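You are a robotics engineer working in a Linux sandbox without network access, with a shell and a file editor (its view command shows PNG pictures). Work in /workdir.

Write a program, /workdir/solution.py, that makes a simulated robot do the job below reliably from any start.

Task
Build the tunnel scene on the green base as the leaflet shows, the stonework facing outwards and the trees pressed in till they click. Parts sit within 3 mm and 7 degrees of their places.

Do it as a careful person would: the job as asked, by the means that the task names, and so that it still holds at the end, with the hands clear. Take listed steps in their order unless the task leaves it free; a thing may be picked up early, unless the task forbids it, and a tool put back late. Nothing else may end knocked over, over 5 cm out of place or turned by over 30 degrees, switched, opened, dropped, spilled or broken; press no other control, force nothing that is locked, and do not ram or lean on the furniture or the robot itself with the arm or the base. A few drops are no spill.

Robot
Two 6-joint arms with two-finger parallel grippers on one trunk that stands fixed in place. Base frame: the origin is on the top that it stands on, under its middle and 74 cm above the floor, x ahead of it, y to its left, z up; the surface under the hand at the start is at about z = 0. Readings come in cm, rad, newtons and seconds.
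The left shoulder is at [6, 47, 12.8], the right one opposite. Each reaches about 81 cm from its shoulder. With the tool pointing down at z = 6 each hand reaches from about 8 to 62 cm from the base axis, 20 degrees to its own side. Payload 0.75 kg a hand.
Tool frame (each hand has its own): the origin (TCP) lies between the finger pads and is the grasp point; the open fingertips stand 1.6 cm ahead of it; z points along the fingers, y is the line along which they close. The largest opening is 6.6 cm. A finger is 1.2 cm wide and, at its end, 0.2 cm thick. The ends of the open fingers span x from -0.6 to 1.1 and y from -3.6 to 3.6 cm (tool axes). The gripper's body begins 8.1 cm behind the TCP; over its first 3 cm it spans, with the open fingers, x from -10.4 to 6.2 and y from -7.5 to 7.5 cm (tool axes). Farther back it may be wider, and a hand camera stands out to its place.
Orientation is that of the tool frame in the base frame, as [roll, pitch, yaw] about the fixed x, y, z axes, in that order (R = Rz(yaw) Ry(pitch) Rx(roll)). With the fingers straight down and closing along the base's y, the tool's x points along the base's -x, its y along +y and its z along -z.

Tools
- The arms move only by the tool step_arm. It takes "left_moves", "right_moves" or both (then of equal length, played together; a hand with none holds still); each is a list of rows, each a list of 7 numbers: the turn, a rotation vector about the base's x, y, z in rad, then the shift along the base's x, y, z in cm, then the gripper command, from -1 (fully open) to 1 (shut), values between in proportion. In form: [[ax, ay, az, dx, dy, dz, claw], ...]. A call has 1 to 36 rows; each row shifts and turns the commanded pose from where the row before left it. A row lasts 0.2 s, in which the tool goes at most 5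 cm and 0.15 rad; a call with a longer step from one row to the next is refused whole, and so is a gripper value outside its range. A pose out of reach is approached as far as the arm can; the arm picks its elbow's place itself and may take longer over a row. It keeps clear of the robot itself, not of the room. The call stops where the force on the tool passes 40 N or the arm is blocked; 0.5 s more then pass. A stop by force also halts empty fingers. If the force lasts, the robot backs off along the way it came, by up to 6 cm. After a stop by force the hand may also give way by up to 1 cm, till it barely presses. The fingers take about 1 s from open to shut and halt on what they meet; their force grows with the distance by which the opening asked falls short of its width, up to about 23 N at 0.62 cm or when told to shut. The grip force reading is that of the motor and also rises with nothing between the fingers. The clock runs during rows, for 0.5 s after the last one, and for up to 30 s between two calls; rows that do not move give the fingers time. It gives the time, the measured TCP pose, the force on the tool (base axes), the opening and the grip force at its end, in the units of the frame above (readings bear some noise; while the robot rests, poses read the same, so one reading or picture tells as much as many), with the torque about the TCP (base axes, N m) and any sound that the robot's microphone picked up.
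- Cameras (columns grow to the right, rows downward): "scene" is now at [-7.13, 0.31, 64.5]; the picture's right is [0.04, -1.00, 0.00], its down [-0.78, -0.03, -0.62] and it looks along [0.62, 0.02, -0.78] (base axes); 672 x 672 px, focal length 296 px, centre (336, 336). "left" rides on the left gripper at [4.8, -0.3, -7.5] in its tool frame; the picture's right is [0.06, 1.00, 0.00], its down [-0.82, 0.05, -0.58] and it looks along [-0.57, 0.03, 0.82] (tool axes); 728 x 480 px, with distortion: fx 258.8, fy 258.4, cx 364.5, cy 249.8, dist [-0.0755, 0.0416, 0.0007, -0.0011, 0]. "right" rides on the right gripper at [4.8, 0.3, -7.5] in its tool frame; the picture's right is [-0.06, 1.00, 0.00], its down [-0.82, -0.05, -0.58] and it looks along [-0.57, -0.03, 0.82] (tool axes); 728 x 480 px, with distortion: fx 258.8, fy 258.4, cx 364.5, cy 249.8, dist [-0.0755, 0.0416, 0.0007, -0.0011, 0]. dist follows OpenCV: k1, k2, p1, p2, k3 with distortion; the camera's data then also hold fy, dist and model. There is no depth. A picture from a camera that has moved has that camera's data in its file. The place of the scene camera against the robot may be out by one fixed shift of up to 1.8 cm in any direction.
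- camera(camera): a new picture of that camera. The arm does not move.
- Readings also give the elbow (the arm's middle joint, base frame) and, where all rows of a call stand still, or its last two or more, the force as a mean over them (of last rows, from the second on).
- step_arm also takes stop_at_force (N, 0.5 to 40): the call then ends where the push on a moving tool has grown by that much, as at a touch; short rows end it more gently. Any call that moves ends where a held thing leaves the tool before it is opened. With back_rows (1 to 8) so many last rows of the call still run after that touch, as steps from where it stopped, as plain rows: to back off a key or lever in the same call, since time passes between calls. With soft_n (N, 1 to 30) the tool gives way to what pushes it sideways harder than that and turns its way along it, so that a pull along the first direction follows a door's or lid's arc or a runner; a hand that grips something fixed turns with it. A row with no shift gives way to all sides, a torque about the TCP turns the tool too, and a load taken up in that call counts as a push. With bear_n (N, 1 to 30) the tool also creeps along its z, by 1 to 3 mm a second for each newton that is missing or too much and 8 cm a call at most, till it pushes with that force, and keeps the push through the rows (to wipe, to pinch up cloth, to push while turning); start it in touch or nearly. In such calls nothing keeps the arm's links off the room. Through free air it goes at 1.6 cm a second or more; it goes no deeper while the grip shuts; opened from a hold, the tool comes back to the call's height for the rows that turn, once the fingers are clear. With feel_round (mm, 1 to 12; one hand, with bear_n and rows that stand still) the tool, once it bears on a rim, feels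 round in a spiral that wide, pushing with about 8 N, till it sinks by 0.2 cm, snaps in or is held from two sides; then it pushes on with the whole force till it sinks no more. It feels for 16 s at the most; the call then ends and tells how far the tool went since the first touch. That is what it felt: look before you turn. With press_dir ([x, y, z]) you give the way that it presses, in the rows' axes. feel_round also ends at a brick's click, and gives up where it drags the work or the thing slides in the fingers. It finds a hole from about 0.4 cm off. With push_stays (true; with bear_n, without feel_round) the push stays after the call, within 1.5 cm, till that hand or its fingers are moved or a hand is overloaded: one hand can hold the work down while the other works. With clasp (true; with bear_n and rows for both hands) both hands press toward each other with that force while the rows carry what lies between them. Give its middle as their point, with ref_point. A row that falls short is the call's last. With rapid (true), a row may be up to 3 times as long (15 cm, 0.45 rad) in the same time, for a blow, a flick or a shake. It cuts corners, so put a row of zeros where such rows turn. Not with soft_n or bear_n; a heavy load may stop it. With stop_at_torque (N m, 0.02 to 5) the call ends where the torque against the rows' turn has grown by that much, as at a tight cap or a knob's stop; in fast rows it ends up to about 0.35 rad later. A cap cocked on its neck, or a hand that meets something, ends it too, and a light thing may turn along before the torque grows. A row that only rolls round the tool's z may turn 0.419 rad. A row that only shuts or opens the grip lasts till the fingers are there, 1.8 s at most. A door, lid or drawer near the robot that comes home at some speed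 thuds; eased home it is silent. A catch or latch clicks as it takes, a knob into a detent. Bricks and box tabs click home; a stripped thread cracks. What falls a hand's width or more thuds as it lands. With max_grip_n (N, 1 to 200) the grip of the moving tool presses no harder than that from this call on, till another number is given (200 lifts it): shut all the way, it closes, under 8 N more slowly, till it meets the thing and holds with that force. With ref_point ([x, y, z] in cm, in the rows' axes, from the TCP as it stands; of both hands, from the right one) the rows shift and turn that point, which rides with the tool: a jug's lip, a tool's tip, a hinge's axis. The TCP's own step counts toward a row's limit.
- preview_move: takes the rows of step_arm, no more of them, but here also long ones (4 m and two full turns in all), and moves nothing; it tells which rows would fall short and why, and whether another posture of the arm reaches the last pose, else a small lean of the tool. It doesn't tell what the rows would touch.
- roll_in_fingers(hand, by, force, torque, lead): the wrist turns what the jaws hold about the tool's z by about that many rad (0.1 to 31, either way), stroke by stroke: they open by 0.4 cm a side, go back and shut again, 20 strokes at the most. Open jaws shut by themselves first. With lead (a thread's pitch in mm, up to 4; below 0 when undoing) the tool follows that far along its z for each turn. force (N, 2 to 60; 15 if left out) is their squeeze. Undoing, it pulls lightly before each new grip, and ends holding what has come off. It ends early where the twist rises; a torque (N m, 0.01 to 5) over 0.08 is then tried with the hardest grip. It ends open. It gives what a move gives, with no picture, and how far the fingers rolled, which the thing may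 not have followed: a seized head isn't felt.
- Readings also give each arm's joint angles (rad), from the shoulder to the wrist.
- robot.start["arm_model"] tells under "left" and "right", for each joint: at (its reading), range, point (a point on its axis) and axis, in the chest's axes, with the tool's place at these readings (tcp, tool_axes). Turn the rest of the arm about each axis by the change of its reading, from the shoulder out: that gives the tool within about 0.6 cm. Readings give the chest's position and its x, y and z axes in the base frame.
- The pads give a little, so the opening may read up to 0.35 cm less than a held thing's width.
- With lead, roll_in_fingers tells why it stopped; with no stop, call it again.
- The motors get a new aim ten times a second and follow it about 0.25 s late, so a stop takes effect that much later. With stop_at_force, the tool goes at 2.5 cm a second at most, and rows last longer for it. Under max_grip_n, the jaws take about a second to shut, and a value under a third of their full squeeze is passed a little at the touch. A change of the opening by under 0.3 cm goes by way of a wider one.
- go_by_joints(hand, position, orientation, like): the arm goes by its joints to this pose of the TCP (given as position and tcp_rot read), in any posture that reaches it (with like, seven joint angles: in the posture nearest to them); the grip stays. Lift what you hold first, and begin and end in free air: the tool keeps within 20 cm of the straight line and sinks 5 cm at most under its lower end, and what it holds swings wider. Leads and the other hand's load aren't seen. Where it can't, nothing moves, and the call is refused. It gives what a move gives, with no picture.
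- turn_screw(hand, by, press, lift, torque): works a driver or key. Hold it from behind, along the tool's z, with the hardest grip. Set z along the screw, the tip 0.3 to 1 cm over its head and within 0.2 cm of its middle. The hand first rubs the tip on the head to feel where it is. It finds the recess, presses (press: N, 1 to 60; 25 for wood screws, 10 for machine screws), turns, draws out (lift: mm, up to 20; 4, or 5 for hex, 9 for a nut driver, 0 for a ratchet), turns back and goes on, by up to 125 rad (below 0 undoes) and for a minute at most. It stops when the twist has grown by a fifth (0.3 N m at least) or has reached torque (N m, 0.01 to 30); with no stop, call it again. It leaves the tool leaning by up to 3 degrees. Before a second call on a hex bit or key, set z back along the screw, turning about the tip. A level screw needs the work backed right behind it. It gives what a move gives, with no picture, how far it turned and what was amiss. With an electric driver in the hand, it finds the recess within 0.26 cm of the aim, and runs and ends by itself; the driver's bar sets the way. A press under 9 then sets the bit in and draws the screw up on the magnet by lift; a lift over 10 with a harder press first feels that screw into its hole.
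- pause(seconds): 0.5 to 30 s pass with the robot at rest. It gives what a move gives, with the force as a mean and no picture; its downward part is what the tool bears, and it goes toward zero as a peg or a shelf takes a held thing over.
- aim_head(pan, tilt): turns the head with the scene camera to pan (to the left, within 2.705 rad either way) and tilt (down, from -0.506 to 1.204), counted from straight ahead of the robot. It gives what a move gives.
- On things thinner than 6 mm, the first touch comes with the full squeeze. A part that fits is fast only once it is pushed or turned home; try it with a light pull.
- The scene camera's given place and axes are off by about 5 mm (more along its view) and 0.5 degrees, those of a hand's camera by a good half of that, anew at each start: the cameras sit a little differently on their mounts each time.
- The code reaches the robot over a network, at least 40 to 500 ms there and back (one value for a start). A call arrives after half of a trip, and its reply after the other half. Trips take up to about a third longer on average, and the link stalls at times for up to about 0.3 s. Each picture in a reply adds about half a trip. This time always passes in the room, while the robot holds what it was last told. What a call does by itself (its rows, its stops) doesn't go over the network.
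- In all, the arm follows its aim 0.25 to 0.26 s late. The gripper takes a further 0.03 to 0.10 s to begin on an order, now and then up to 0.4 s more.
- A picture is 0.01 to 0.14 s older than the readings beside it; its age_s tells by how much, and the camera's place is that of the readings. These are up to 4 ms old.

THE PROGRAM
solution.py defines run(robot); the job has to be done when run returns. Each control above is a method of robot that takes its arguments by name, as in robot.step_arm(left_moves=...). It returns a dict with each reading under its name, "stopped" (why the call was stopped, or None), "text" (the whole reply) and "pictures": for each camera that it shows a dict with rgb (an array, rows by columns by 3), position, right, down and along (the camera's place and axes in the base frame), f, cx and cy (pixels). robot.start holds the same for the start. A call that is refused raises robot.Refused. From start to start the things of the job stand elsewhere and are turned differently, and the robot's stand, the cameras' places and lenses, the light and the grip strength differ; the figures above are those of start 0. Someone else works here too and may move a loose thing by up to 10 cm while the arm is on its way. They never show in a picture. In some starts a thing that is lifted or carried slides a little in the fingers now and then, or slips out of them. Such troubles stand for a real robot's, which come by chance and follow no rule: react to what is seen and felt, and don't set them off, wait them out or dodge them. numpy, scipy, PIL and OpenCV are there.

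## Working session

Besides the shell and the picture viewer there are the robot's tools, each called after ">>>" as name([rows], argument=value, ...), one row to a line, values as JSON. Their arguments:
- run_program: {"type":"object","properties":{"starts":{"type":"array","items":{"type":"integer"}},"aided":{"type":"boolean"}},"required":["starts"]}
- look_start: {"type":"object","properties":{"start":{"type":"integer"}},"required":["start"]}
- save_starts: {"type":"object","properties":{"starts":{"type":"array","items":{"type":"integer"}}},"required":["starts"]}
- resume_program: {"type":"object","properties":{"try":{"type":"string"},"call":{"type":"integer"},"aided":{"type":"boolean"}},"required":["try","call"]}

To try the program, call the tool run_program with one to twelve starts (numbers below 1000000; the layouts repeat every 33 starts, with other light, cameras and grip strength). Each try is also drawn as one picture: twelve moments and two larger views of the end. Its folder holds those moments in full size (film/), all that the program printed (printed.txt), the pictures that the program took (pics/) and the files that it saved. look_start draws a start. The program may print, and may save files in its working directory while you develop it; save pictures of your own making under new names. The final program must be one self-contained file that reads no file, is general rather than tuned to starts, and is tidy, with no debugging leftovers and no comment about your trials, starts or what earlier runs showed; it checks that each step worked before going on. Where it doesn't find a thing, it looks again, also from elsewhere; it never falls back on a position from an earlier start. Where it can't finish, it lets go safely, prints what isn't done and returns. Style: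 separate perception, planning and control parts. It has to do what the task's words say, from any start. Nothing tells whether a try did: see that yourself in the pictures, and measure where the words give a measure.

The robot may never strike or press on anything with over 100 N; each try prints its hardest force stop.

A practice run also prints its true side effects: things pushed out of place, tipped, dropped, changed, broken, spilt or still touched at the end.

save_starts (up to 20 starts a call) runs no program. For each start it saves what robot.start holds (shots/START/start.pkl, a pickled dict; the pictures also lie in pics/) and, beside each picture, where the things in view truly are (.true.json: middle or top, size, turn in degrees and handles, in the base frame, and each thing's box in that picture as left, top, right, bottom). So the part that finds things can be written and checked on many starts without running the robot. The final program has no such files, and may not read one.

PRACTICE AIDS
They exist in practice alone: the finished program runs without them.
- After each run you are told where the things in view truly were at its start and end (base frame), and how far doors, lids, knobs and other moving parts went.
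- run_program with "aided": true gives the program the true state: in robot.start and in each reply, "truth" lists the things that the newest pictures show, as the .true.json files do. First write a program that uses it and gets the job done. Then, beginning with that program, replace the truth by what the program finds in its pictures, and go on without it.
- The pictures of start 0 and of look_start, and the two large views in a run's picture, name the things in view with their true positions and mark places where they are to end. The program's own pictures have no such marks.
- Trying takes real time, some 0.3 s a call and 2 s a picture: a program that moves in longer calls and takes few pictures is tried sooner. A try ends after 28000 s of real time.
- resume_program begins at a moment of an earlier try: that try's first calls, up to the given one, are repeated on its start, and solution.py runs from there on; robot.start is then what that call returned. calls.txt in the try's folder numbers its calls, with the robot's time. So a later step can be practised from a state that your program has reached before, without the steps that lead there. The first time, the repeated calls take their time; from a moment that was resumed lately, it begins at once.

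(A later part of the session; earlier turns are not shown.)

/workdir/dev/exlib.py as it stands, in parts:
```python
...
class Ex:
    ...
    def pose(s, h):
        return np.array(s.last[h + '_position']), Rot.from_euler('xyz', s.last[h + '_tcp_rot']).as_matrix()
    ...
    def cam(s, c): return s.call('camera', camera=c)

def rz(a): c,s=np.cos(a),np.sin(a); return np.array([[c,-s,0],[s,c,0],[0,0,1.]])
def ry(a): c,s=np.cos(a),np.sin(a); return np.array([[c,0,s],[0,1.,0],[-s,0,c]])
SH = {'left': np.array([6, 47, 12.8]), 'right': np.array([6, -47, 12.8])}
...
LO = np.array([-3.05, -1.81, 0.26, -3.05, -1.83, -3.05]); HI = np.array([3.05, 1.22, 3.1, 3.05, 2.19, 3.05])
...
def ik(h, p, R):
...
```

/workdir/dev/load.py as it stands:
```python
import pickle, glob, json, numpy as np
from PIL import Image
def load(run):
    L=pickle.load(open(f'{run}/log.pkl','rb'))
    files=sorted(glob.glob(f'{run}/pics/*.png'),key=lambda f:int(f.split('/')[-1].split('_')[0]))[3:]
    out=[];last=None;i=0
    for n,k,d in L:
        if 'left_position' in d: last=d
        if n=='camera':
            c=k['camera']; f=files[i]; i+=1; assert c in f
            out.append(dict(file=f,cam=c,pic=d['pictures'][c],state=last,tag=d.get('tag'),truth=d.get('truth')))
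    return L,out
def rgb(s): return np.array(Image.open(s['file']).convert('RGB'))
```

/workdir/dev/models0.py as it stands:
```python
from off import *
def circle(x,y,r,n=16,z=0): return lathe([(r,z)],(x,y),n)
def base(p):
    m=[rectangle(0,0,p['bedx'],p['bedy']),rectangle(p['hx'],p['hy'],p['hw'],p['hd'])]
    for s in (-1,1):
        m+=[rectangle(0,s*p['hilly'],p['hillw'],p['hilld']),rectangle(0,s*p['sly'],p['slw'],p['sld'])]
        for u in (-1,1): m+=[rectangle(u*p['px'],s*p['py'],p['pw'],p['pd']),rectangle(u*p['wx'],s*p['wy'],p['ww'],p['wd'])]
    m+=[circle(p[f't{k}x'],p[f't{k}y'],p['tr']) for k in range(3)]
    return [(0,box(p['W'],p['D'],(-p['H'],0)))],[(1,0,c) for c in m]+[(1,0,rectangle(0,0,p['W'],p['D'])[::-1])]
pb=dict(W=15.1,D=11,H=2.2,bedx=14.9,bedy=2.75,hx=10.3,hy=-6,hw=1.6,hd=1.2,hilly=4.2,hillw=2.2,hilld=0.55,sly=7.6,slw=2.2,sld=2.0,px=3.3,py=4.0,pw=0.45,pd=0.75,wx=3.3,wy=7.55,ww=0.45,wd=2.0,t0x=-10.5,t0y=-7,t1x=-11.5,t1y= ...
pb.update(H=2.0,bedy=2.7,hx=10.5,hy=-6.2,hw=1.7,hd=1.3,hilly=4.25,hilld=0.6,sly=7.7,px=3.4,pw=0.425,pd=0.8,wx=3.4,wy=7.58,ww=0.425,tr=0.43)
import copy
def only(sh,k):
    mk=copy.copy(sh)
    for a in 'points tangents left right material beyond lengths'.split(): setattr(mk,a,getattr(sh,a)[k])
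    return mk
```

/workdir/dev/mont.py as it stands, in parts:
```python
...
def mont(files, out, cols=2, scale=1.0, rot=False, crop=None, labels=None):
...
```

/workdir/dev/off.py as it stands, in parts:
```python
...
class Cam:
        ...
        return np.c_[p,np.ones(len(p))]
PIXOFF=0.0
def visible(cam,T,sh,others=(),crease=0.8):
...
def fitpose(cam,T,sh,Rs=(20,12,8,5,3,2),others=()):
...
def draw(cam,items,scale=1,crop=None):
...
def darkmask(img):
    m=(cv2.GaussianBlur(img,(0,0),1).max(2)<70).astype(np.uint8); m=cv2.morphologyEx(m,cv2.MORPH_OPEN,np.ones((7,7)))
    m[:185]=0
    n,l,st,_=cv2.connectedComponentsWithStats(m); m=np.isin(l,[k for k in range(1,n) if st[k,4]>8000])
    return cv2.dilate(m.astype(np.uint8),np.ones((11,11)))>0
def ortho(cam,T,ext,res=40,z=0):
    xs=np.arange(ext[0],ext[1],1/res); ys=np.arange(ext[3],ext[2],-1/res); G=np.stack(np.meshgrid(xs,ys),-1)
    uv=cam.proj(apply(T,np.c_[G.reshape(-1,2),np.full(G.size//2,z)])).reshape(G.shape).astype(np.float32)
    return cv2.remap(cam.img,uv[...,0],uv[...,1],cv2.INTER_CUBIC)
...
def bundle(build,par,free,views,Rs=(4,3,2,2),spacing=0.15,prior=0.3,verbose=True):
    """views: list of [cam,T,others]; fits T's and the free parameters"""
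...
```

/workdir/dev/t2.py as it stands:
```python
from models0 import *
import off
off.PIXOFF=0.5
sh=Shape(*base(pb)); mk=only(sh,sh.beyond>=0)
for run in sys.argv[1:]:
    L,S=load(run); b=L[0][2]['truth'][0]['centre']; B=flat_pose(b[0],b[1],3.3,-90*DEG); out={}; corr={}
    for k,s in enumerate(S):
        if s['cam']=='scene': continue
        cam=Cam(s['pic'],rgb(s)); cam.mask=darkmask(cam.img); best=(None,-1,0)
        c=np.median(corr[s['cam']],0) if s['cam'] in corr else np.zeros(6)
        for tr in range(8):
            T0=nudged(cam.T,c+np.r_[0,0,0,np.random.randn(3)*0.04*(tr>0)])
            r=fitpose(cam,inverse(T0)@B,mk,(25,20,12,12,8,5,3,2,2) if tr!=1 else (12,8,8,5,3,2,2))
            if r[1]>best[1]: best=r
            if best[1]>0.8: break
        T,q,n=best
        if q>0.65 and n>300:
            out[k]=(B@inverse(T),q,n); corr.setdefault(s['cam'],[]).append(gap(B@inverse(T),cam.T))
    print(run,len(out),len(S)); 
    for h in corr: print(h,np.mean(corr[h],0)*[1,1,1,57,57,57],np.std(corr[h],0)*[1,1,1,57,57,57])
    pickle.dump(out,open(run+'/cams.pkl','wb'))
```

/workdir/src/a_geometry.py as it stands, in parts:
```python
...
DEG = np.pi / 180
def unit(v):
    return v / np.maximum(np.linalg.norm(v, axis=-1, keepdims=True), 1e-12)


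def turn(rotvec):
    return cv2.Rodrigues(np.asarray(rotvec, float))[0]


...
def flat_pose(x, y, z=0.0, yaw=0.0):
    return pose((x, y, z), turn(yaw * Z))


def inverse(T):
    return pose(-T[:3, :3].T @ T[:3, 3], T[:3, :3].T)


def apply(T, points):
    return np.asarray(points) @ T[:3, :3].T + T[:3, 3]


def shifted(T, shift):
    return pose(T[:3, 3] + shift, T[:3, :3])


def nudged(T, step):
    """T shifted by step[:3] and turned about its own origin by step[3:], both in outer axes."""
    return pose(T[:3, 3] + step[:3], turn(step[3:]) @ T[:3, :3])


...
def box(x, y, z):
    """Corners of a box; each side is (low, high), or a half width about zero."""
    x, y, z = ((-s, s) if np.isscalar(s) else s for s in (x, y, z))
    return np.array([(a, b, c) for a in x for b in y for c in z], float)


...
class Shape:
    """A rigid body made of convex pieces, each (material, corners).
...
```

View /workdir/v/a.png

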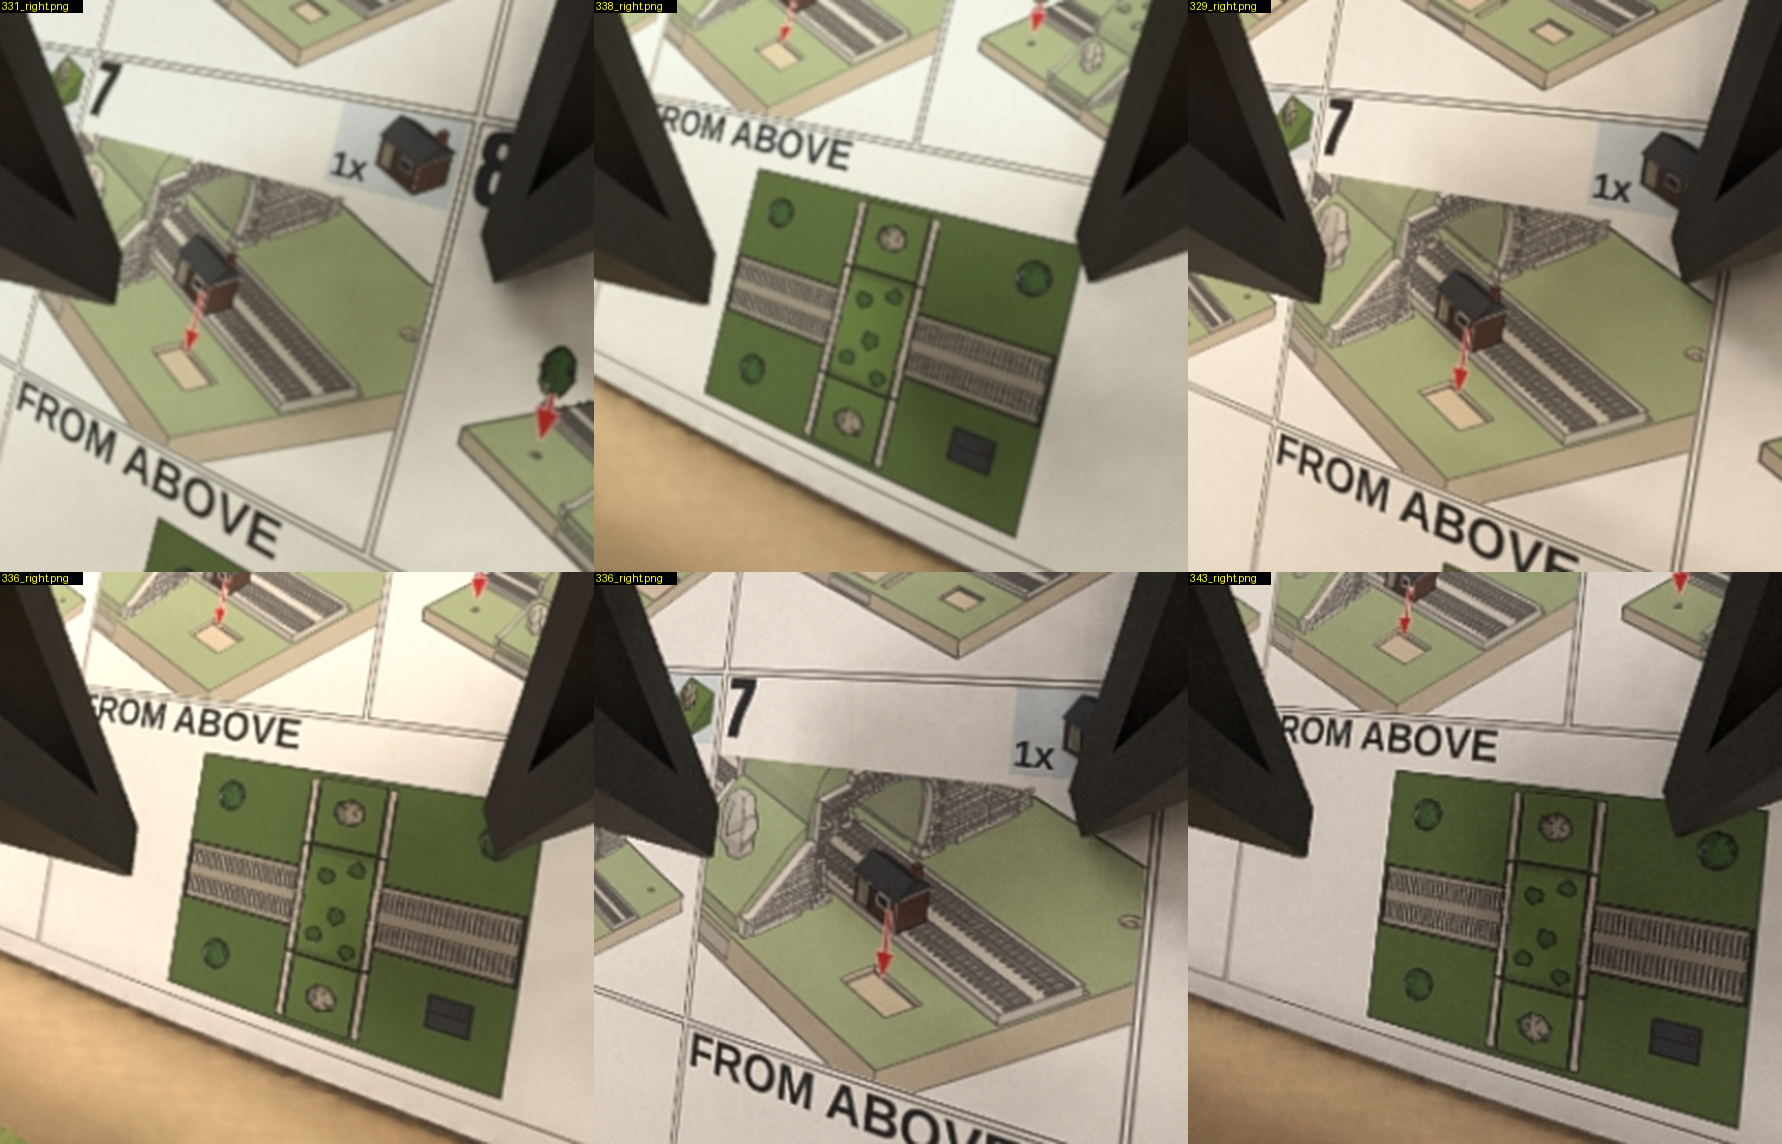

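```bash
cd /workdir
cat > dev/kcal.py <<'EOF'
from models0 import *
from exlib import fk, ik, q6, SH, rz, ry, Rot
import exlib; exlib.LO[:]=-9; exlib.HI[:]=9
from scipy.optimize import least_squares
def qread(h,d): return ik(h,np.array(d[h+'_position']),Rot.from_euler('xyz',d[h+'_tcp_rot']).as_matrix())
def frames(h,q):
    A0=rz(q[0]);A=A0@ry(q[1]); el=SH[h]+A@[5.955,0,30.005]; B=A@ry(q[2]); w=el+B[:,2]*30; C=B@rz(q[3]); D=C@ry(q[4]); R=D@rz(q[5])
    return np.array([SH[h],SH[h],el,w,w,w]),np.array([Z,A0[:,1],A0[:,1],B[:,2],C[:,1],D[:,2]]),pose(w+R[:,2]*19.976,R)
def grav(h,q):
    P,A,T=frames(h,q)
    masses=[((P[1]+P[2])/2,0.8,2),((P[2]+P[3])/2,0.75,3),(apply(T,[-1.0,0,-11.5]),0.85,6)]
    t=np.zeros(6)
    for c,m,n in masses: t[:n]+=(np.cross(c-P[:n],-Z*m*9.81)*A[:n]).sum(1)/100
    return t
def data(run,h):
    L,S=load(run); C=pickle.load(open(run+'/cams.pkl','rb')); D=[]
    # direction of last motion per joint
    play={}; s=np.zeros(6); qp=None
    for n,k,d in L:
        if h+'_position' in d:
            q=qread(h,d)
            if q is None: continue
            if qp is not None: s=np.clip(s+(q-qp)/0.005,-1,1)
            qp=q; play[id(d)]=s
    for k,(T,_,n) in C.items():
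        s=S[k]
        if s['cam']!=h: continue
        q=qread(h,s['state']); cam=Cam(s['pic'],np.zeros((4,4,3),np.uint8))
        D.append(dict(k=k,q=q,T=T,M=inverse(frames(h,q)[2])@cam.T,g=grav(h,q),s=play[id(s['state'])]))
    return D
GROUPS=dict(off=(6,0.05),cam=(6,[.3]*3+[.01]*3),base=(6,[.2]*3+[.005]*3),flex=(6,0.01),play=(6,0.01),gsign=(6,0.01),scale=(6,0.02),length=(3,0.2),sin=(6,0.01),cos=(6,0.01))
def model(h,d,x):
    g=lambda k:x.get(k,np.zeros(GROUPS[k][0]))
    q=d['q']+g('off')+g('flex')*d['g']+g('play')*d['s']+g('gsign')*np.tanh(d['g']/0.05)+g('scale')*(d['q']-[0,0.3,1,0,1.6,0])+g('sin')*np.sin(2*d['q'])+g('cos')*np.cos(2*d['q'])
    P,A,T=frames(h,q); l=g('length'); T=shifted(T,l[0]*unit(P[2]-P[1])+l[1]*A[3]+l[2]*A[5])
    B=nudged(pose(SH[h]),g('base'))@pose(-SH[h])
    return B@T@nudged(d['M'],g('cam'))
def fit(h,D,names):
    ix=np.cumsum([0]+[GROUPS[k][0] for k in names]); sd=np.concatenate([np.ones(GROUPS[k][0])*GROUPS[k][1] for k in names])
    un=lambda v:{k:(v*sd)[ix[i]:ix[i+1]] for i,k in enumerate(names)}
    def res(v): x=un(v); return np.array([gap(d['T']@inverse(d['M']),model(h,d,x)@inverse(d['M'])) for d in D])
    r=least_squares(lambda v:np.r_[(res(v)/([.05]*3+[.002]*3)).ravel(),v],np.zeros(ix[-1]),loss='soft_l1',f_scale=3)
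    return un(r.x),res(r.x)
if __name__=='__main__':
  for run in sys.argv[1:]:
    for h in ('left','right'):
        D=data(run,h); print(run,h)
        for names in (['off','cam'],['off','cam','base','flex'],['off','cam','base','flex','play','gsign'],list(GROUPS)):
            x,r=fit(h,D,names); print('  ',len(names),'rms',np.sqrt((r**2).mean(0))*[10,10,10,57,57,57])
            if len(names)==6:
                for k in x: print('       ',k,(x[k]*([10]*3+[1000]*3 if k in('cam','base') else 1000)).round(1))
EOF
python3 dev/kcal.py runs/006_start1 runs/006_start21 runs/006_start28
```

```text
runs/006_start1 left
   2 rms [0.915 0.741 0.463 0.161 0.168 0.087]
   4 rms [0.197 0.129 0.24  0.058 0.052 0.024]
   6 rms [0.193 0.128 0.231 0.058 0.05  0.022]
        off [ -7.5  -4.1   7.7  25.9 -37.4 -66.6]
        cam [-2.9  0.3  3.8  0.4  4.1 -2.5]
        base [-5.  -1.2  0.3  2.2 -0.6 -0.1]
        flex [ 0.  -0.  -0.7  0.5 -2.5  0. ]
        play [-0.1 -0.  -0.5 -0.1 -0.6  0.2]
        gsign [-0.   1.2  0.3 -0.1  0.3  0.6]
   10 rms [0.175 0.119 0.218 0.039 0.05  0.023]
runs/006_start1 right
   2 rms [0.491 1.013 0.827 0.117 0.146 0.072]
   4 rms [0.293 0.238 0.378 0.089 0.118 0.039]
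   6 rms [0.296 0.234 0.375 0.09  0.117 0.037]
        off [  2.8   4.7  -1.5 -10.3  24.3 -46.3]
        cam [ 0.2  0.5 -0.7 -5.3  1.7 -2. ]
        base [ 5.1  0.7  0.1  0.9 -3.6  0. ]
        flex [ 0.  -0.1  0.5 -0.5  0.7 -0. ]
        play [-0.1 -0.  -0.1 -0.  -1.   0.1]
        gsign [-0.   0.2 -0.1  0.2 -0.2 -0.4]
   10 rms [0.292 0.247 0.364 0.087 0.115 0.031]
runs/006_start21 left
   2 rms [1.111 1.197 0.421 0.352 0.367 0.14 ]
   4 rms [0.317 0.349 0.221 0.109 0.126 0.043]
   6 rms [0.317 0.351 0.229 0.105 0.126 0.042]
        off [ 24.7  -4.7  -0.6 -82.2  34.7 -23.1]
        cam [-3.4 -0.8  5.4  4.1  2.3 -0.2]
        base [ 9.1  4.6  0.1 -3.   4.   0.2]
        flex [-0.   0.   0.6  3.6  2.4  0. ]
        play [ 0.  -0.1 -0.   0.  -1.4 -0.6]
        gsign [-0.  -0.2 -0.   0.   0.3  0.5]
   10 rms [0.3   0.346 0.21  0.102 0.122 0.045]
runs/006_start21 right
   2 rms [0.379 0.607 0.456 0.107 0.082 0.048]
   4 rms [0.324 0.249 0.266 0.092 0.08  0.035]
   6 rms [0.323 0.243 0.265 0.091 0.08  0.035]
        off [-7.1  1.2 -2.7 23.5 -5.4 64.2]
        cam [ 3.8  1.4 -2.   0.9  4.3  1.3]
        base [-2.  -1.   0.1  1.8  1.6 -0.1]
        flex [-0.  -0.1  0.1 -0.2 -2.3 -0. ]
        play [-0.1  0.  -0.1  0.1  0.2  0. ]
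        gsign [-0.   0.  -0.1 -0.2  0.  -0.5]
   10 rms [0.313 0.236 0.235 0.088 0.081 0.035]
runs/006_start28 left
   2 rms [1.041 0.741 0.589 0.216 0.205 0.12 ]
   4 rms [0.32  0.474 0.252 0.063 0.105 0.084]
   6 rms [0.306 0.484 0.27  0.059 0.086 0.082]
        off [ 21.9 -14.1  -1.7 -61.3  24.5  26. ]
        cam [ 1.8 -2.5 -0.4 -2.5 -2.2  2.2]
        base [ 3.8  2.1 -0.8 -5.1  5.8  0.2]
        flex [ 0.   0.2  1.3 -0.2 -2.1 -0. ]
        play [ 0.1 -0.   0.  -0.2  1.2  0.1]
        gsign [-0.   3.4 -0.1  0.1  0.1 -0.1]
   10 rms [0.288 0.395 0.225 0.059 0.082 0.075]
runs/006_start28 right
   2 rms [0.425 0.433 0.754 0.12  0.098 0.075]
   4 rms [0.242 0.181 0.319 0.095 0.085 0.043]
   6 rms [0.244 0.186 0.318 0.092 0.085 0.042]
        off [ 11.7   5.3   6.6 -34.6  -8.6  29.5]
        cam [ 0.3  2.4  0.6 -1.  -0.2 -0.1]
        base [ 0.7  1.5 -0.   1.7 -6.8  0.1]
        flex [-0.   0.  -0.2 -0.2  0.5 -0. ]
        play [-0.1 -0.   0.1 -0.1  0.6  0.1]
        gsign [ 0.   0.2  0.3  0.3 -0.4 -0.3]
   10 rms [0.21  0.185 0.282 0.084 0.086 0.04 ]
```

```bash
cd /workdir
cat > dev/t3.py <<'EOF'
from kcal import *
import off; off.PIXOFF=0.5
sh=Shape(*base(pb)); mk=only(sh,sh.beyond>=0)
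for run in ['runs/004_start4','runs/006_start1','runs/006_start18','runs/006_start21','runs/006_start28']:
    L,S=load(run); out={}
    for h in ('left','right'):
        D=data(run,h)
        for it in range(2):
            x,r=fit(h,D,['off','cam','base']); e=np.linalg.norm(r[:,:3],axis=1); D=[d for d,a in zip(D,e) if a<0.2]
        x,r=fit(h,D,['off','cam','base']+(['flex'] if len(D)>25 else []))
        print(run,h,len(D),np.sqrt((r**2).mean(0))*[10,10,10,57,57,57], 'true mount',nudged(D[0]['M'],x['cam'])[:3,3])
        for k,s in enumerate(S):
            if s['cam']!=h: continue
            q=qread(h,s['state']); cam=Cam(s['pic'],np.zeros((4,4,3),np.uint8))
            out[k]=model(h,dict(q=q,M=inverse(frames(h,q)[2])@cam.T,g=grav(h,q),s=np.zeros(6)),x)
        out[h]=nudged(D[0]['M'],x['cam'])
    pickle.dump(out,open(run+'/cams2.pkl','wb'))
EOF
python3 dev/t3.py; sed -i 's/^PIXOFF=0.0/PIXOFF=0.5/' dev/off.py
cat >> dev/models0.py <<'EOF'
def getviews(run,pred=lambda s:True):
    L,S=load(run); C=pickle.load(open(run+'/cams2.pkl','rb')); out=[]
    for k,s in enumerate(S):
        if k in C and pred(s):
            cam=Cam(s['pic'],rgb(s)); cam.mask=darkmask(cam.img); cam.T=C[k]; cam.s=s; cam.M=C[s['cam']]; cam.g=None; out.append(cam)
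    return L[0][2]['truth'],out
def board(p):
    z0=-p['top']
    pcs=[(0,box((p['mx0'],p['mx1']),(p['my0'],p['my1']),(z0,p['mz']))),(0,box((p['rx0'],p['rx1']),(p['ry0'],p['ry1']),(p['mz'],p['rz'])))]
    Lf=pose((p['lx'],p['ly'],p['lz']),turn(X*p['la']))
    pcs.append((0,apply(Lf,box(p['lw'],(0,p['lh']),(-0.3,0)))))
    b=base(pb)
    return b[0]+pcs,b[1]
pbo=dict(top=3.3,mx0=-32.5,mx1=32.5,my0=-18.6,my1=11.4,mz=-2.2,rx0=-32,rx1=-16.5,ry0=-15,ry1=11,rz=-0.8,lx=0,ly=15.4,lz=-3.0,la=0.87,lw=21,lh=29.7)
EOF
cat > dev/t4.py <<'EOF'
from models0 import *
L,S=load('runs/006_start18'); s=S[0]; cam=Cam(s['pic'],rgb(s))
sh=Shape(*base(pb)); mk=only(sh,sh.beyond>=0)
T,q,n=fitpose(cam,inverse(cam.T)@flat_pose(29.1,-0.5,3.3,-90*DEG),mk,(8,5,3,2,2)); print(q)
a=draw(cam,[(T,Shape(*board(pbo)))],2,(130,150,560,480))
o=ortho(cam,T,(-36,36,-24,24),13,-2.2)
for x in range(-35,36,5):
    for y in range(-20,21,5): cv2.circle(o,((x+36)*13,(24-y)*13),2,(255,0,0),-1)
mont([a,o],'v/a.png')
EOF
python3 dev/t4.py
```

```text
runs/004_start4 left 15 [0.165 0.348 0.235 0.06  0.085 0.077] true mount [ 4.86  -0.643 -7.601]
runs/004_start4 right 14 [0.336 0.247 0.218 0.061 0.133 0.036] true mount [ 4.849  0.455 -7.538]
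runs/006_start1 left 36 [0.197 0.129 0.24  0.058 0.052 0.024] true mount [ 4.387 -0.25  -7.169]
runs/006_start1 right 35 [0.25  0.218 0.213 0.072 0.094 0.039] true mount [ 4.747  0.305 -7.576]
runs/006_start18 left 35 [0.294 0.228 0.203 0.072 0.108 0.04 ] true mount [ 4.553 -0.108 -7.631]
runs/006_start18 right 36 [0.244 0.274 0.173 0.086 0.086 0.034] true mount [ 4.995  0.544 -7.934]
runs/006_start21 left 36 [0.317 0.349 0.221 0.109 0.126 0.043] true mount [ 4.411 -0.434 -6.975]
runs/006_start21 right 36 [0.324 0.249 0.266 0.092 0.08  0.035] true mount [ 5.14   0.39  -7.692]
runs/006_start28 left 35 [0.25  0.204 0.246 0.057 0.085 0.026] true mount [ 4.899 -0.618 -7.565]
runs/006_start28 right 36 [0.242 0.181 0.319 0.095 0.085 0.043] true mount [ 4.743  0.491 -7.423]
0.8673171198552515
```

View /workdir/v/a.png

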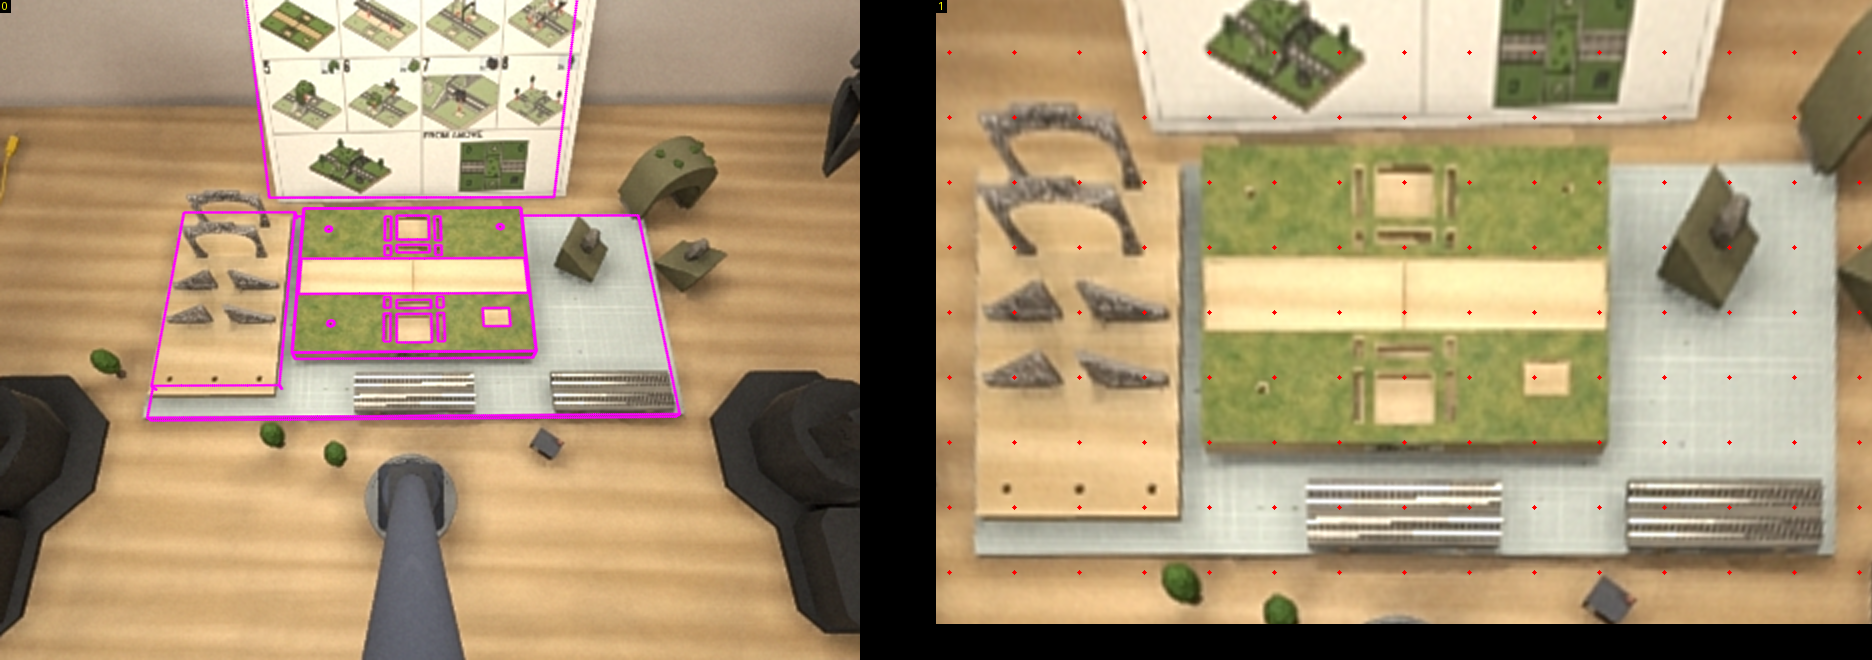

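```bash
cd /workdir; cat > dev/t4.py <<'EOF'
from models0 import *
tr,V=getviews('runs/006_start18'); B=flat_pose(29.1,-0.5,3.3,-90*DEG)
pbo.update(mx0=-33,mx1=33,rx1=-17,ry0=-16,lx=1.4,ly=15.6,lyaw=0.03,h0=-30,h1=-24.5,h2=-19,hy=-14,hr=0.43)
def board2(p):
    b=board(p); b[0][-1]=(0,apply(flat_pose(0,15.4,0,p['lyaw'])@pose((0,-15.4,0)),b[0][-1][1])); return b
W=[[c,inverse(c.T)@B,()] for c in V[::2]]
p=bundle(board2,pbo,[k for k in pbo if k[0]!='h'],W,(10,6,4,3,2),0.4,1.0)
tr,V=getviews('runs/004_start4',lambda s:s['tag'])
def face(k,c,yaw,off,ext,res=40,rot=0):
    T=flat_pose(c[0],c[1],c[2],(yaw+rot)*DEG)@pose((0,off,0),turn(X*90*DEG))
    o=ortho(V[k],inverse(V[k].T)@T,ext,res); o=np.clip(255*(o/255.)**0.65,0,255).astype(np.uint8)
    for x in range(int(ext[0]),int(ext[1])+1):
        for y in range(int(ext[2]),int(ext[3])+1): cv2.circle(o,(int((x-ext[0])*res),int((ext[3]-y)*res)),2,(255,0,0) if x==0 or y==0 else (0,255,255),-1)
    return o
ims=[face(12,(43,24,2.5),-90,0.3,(-5.5,5.5,-1.5,9.5)),face(16,(28,28,2.5),-90,-0.3,(-3.5,3.5,-1.5,5.5),63),face(36,(39.4,-20.4,2.1),-84,-2.9,(-5.5,5.5,-1.5,9.5),rot=90),face(25,(39.4,-20.4,2.1),-84,-2.9,(-5.5,5.5,-1.5,9.5),rot=90),
face(30,(26.5,-21,1.9),-90,-2.9,(-4,4,-1.5,6.5),55,rot=90),face(30,(26.5,-21,1.9),-90,0,(-4,4,-1,7),55,rot=90),face(29,(26.5,-21,1.9),-90,0,(-4,4,-1,7),55),face(21,(13.3,21.5,0),180,0,(-4,4,-0.5,7.5),55)]
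mont(ims,'v/a.png',cols=4)
EOF
python3 dev/t4.py
```

```text
top=2.232(0.034) mx0=-32.999(0.020) mx1=32.989(0.015) my0=-18.606(0.005) my1=11.395(0.003) mz=-2.203(0.006) rx0=-32.262(0.018) rx1=-17.000(0.006) ry0=-16.125(0.007) ry1=11.071(0.013) rz=-1.014(0.007) lx=1.237(0.017) ly=15.490(0.014) lz=-3.553(0.016) la=0.854(0.002) lw=21.510(0.020) lh=31.132(0.069) lyaw=0.025(0.001)
median resid [0.17 0.14 0.17 0.23 0.19 0.16 0.14 0.22 0.21 0.21 0.19 0.21 0.24 0.17 0.26 0.28 0.21 0.18 0.18 0.15 0.14 0.14 0.2  0.15 0.14 0.15 0.16 0.16 0.15 0.19 0.14 0.17 0.15 0.16 0.18 0.21 0.09
 0.18]
```

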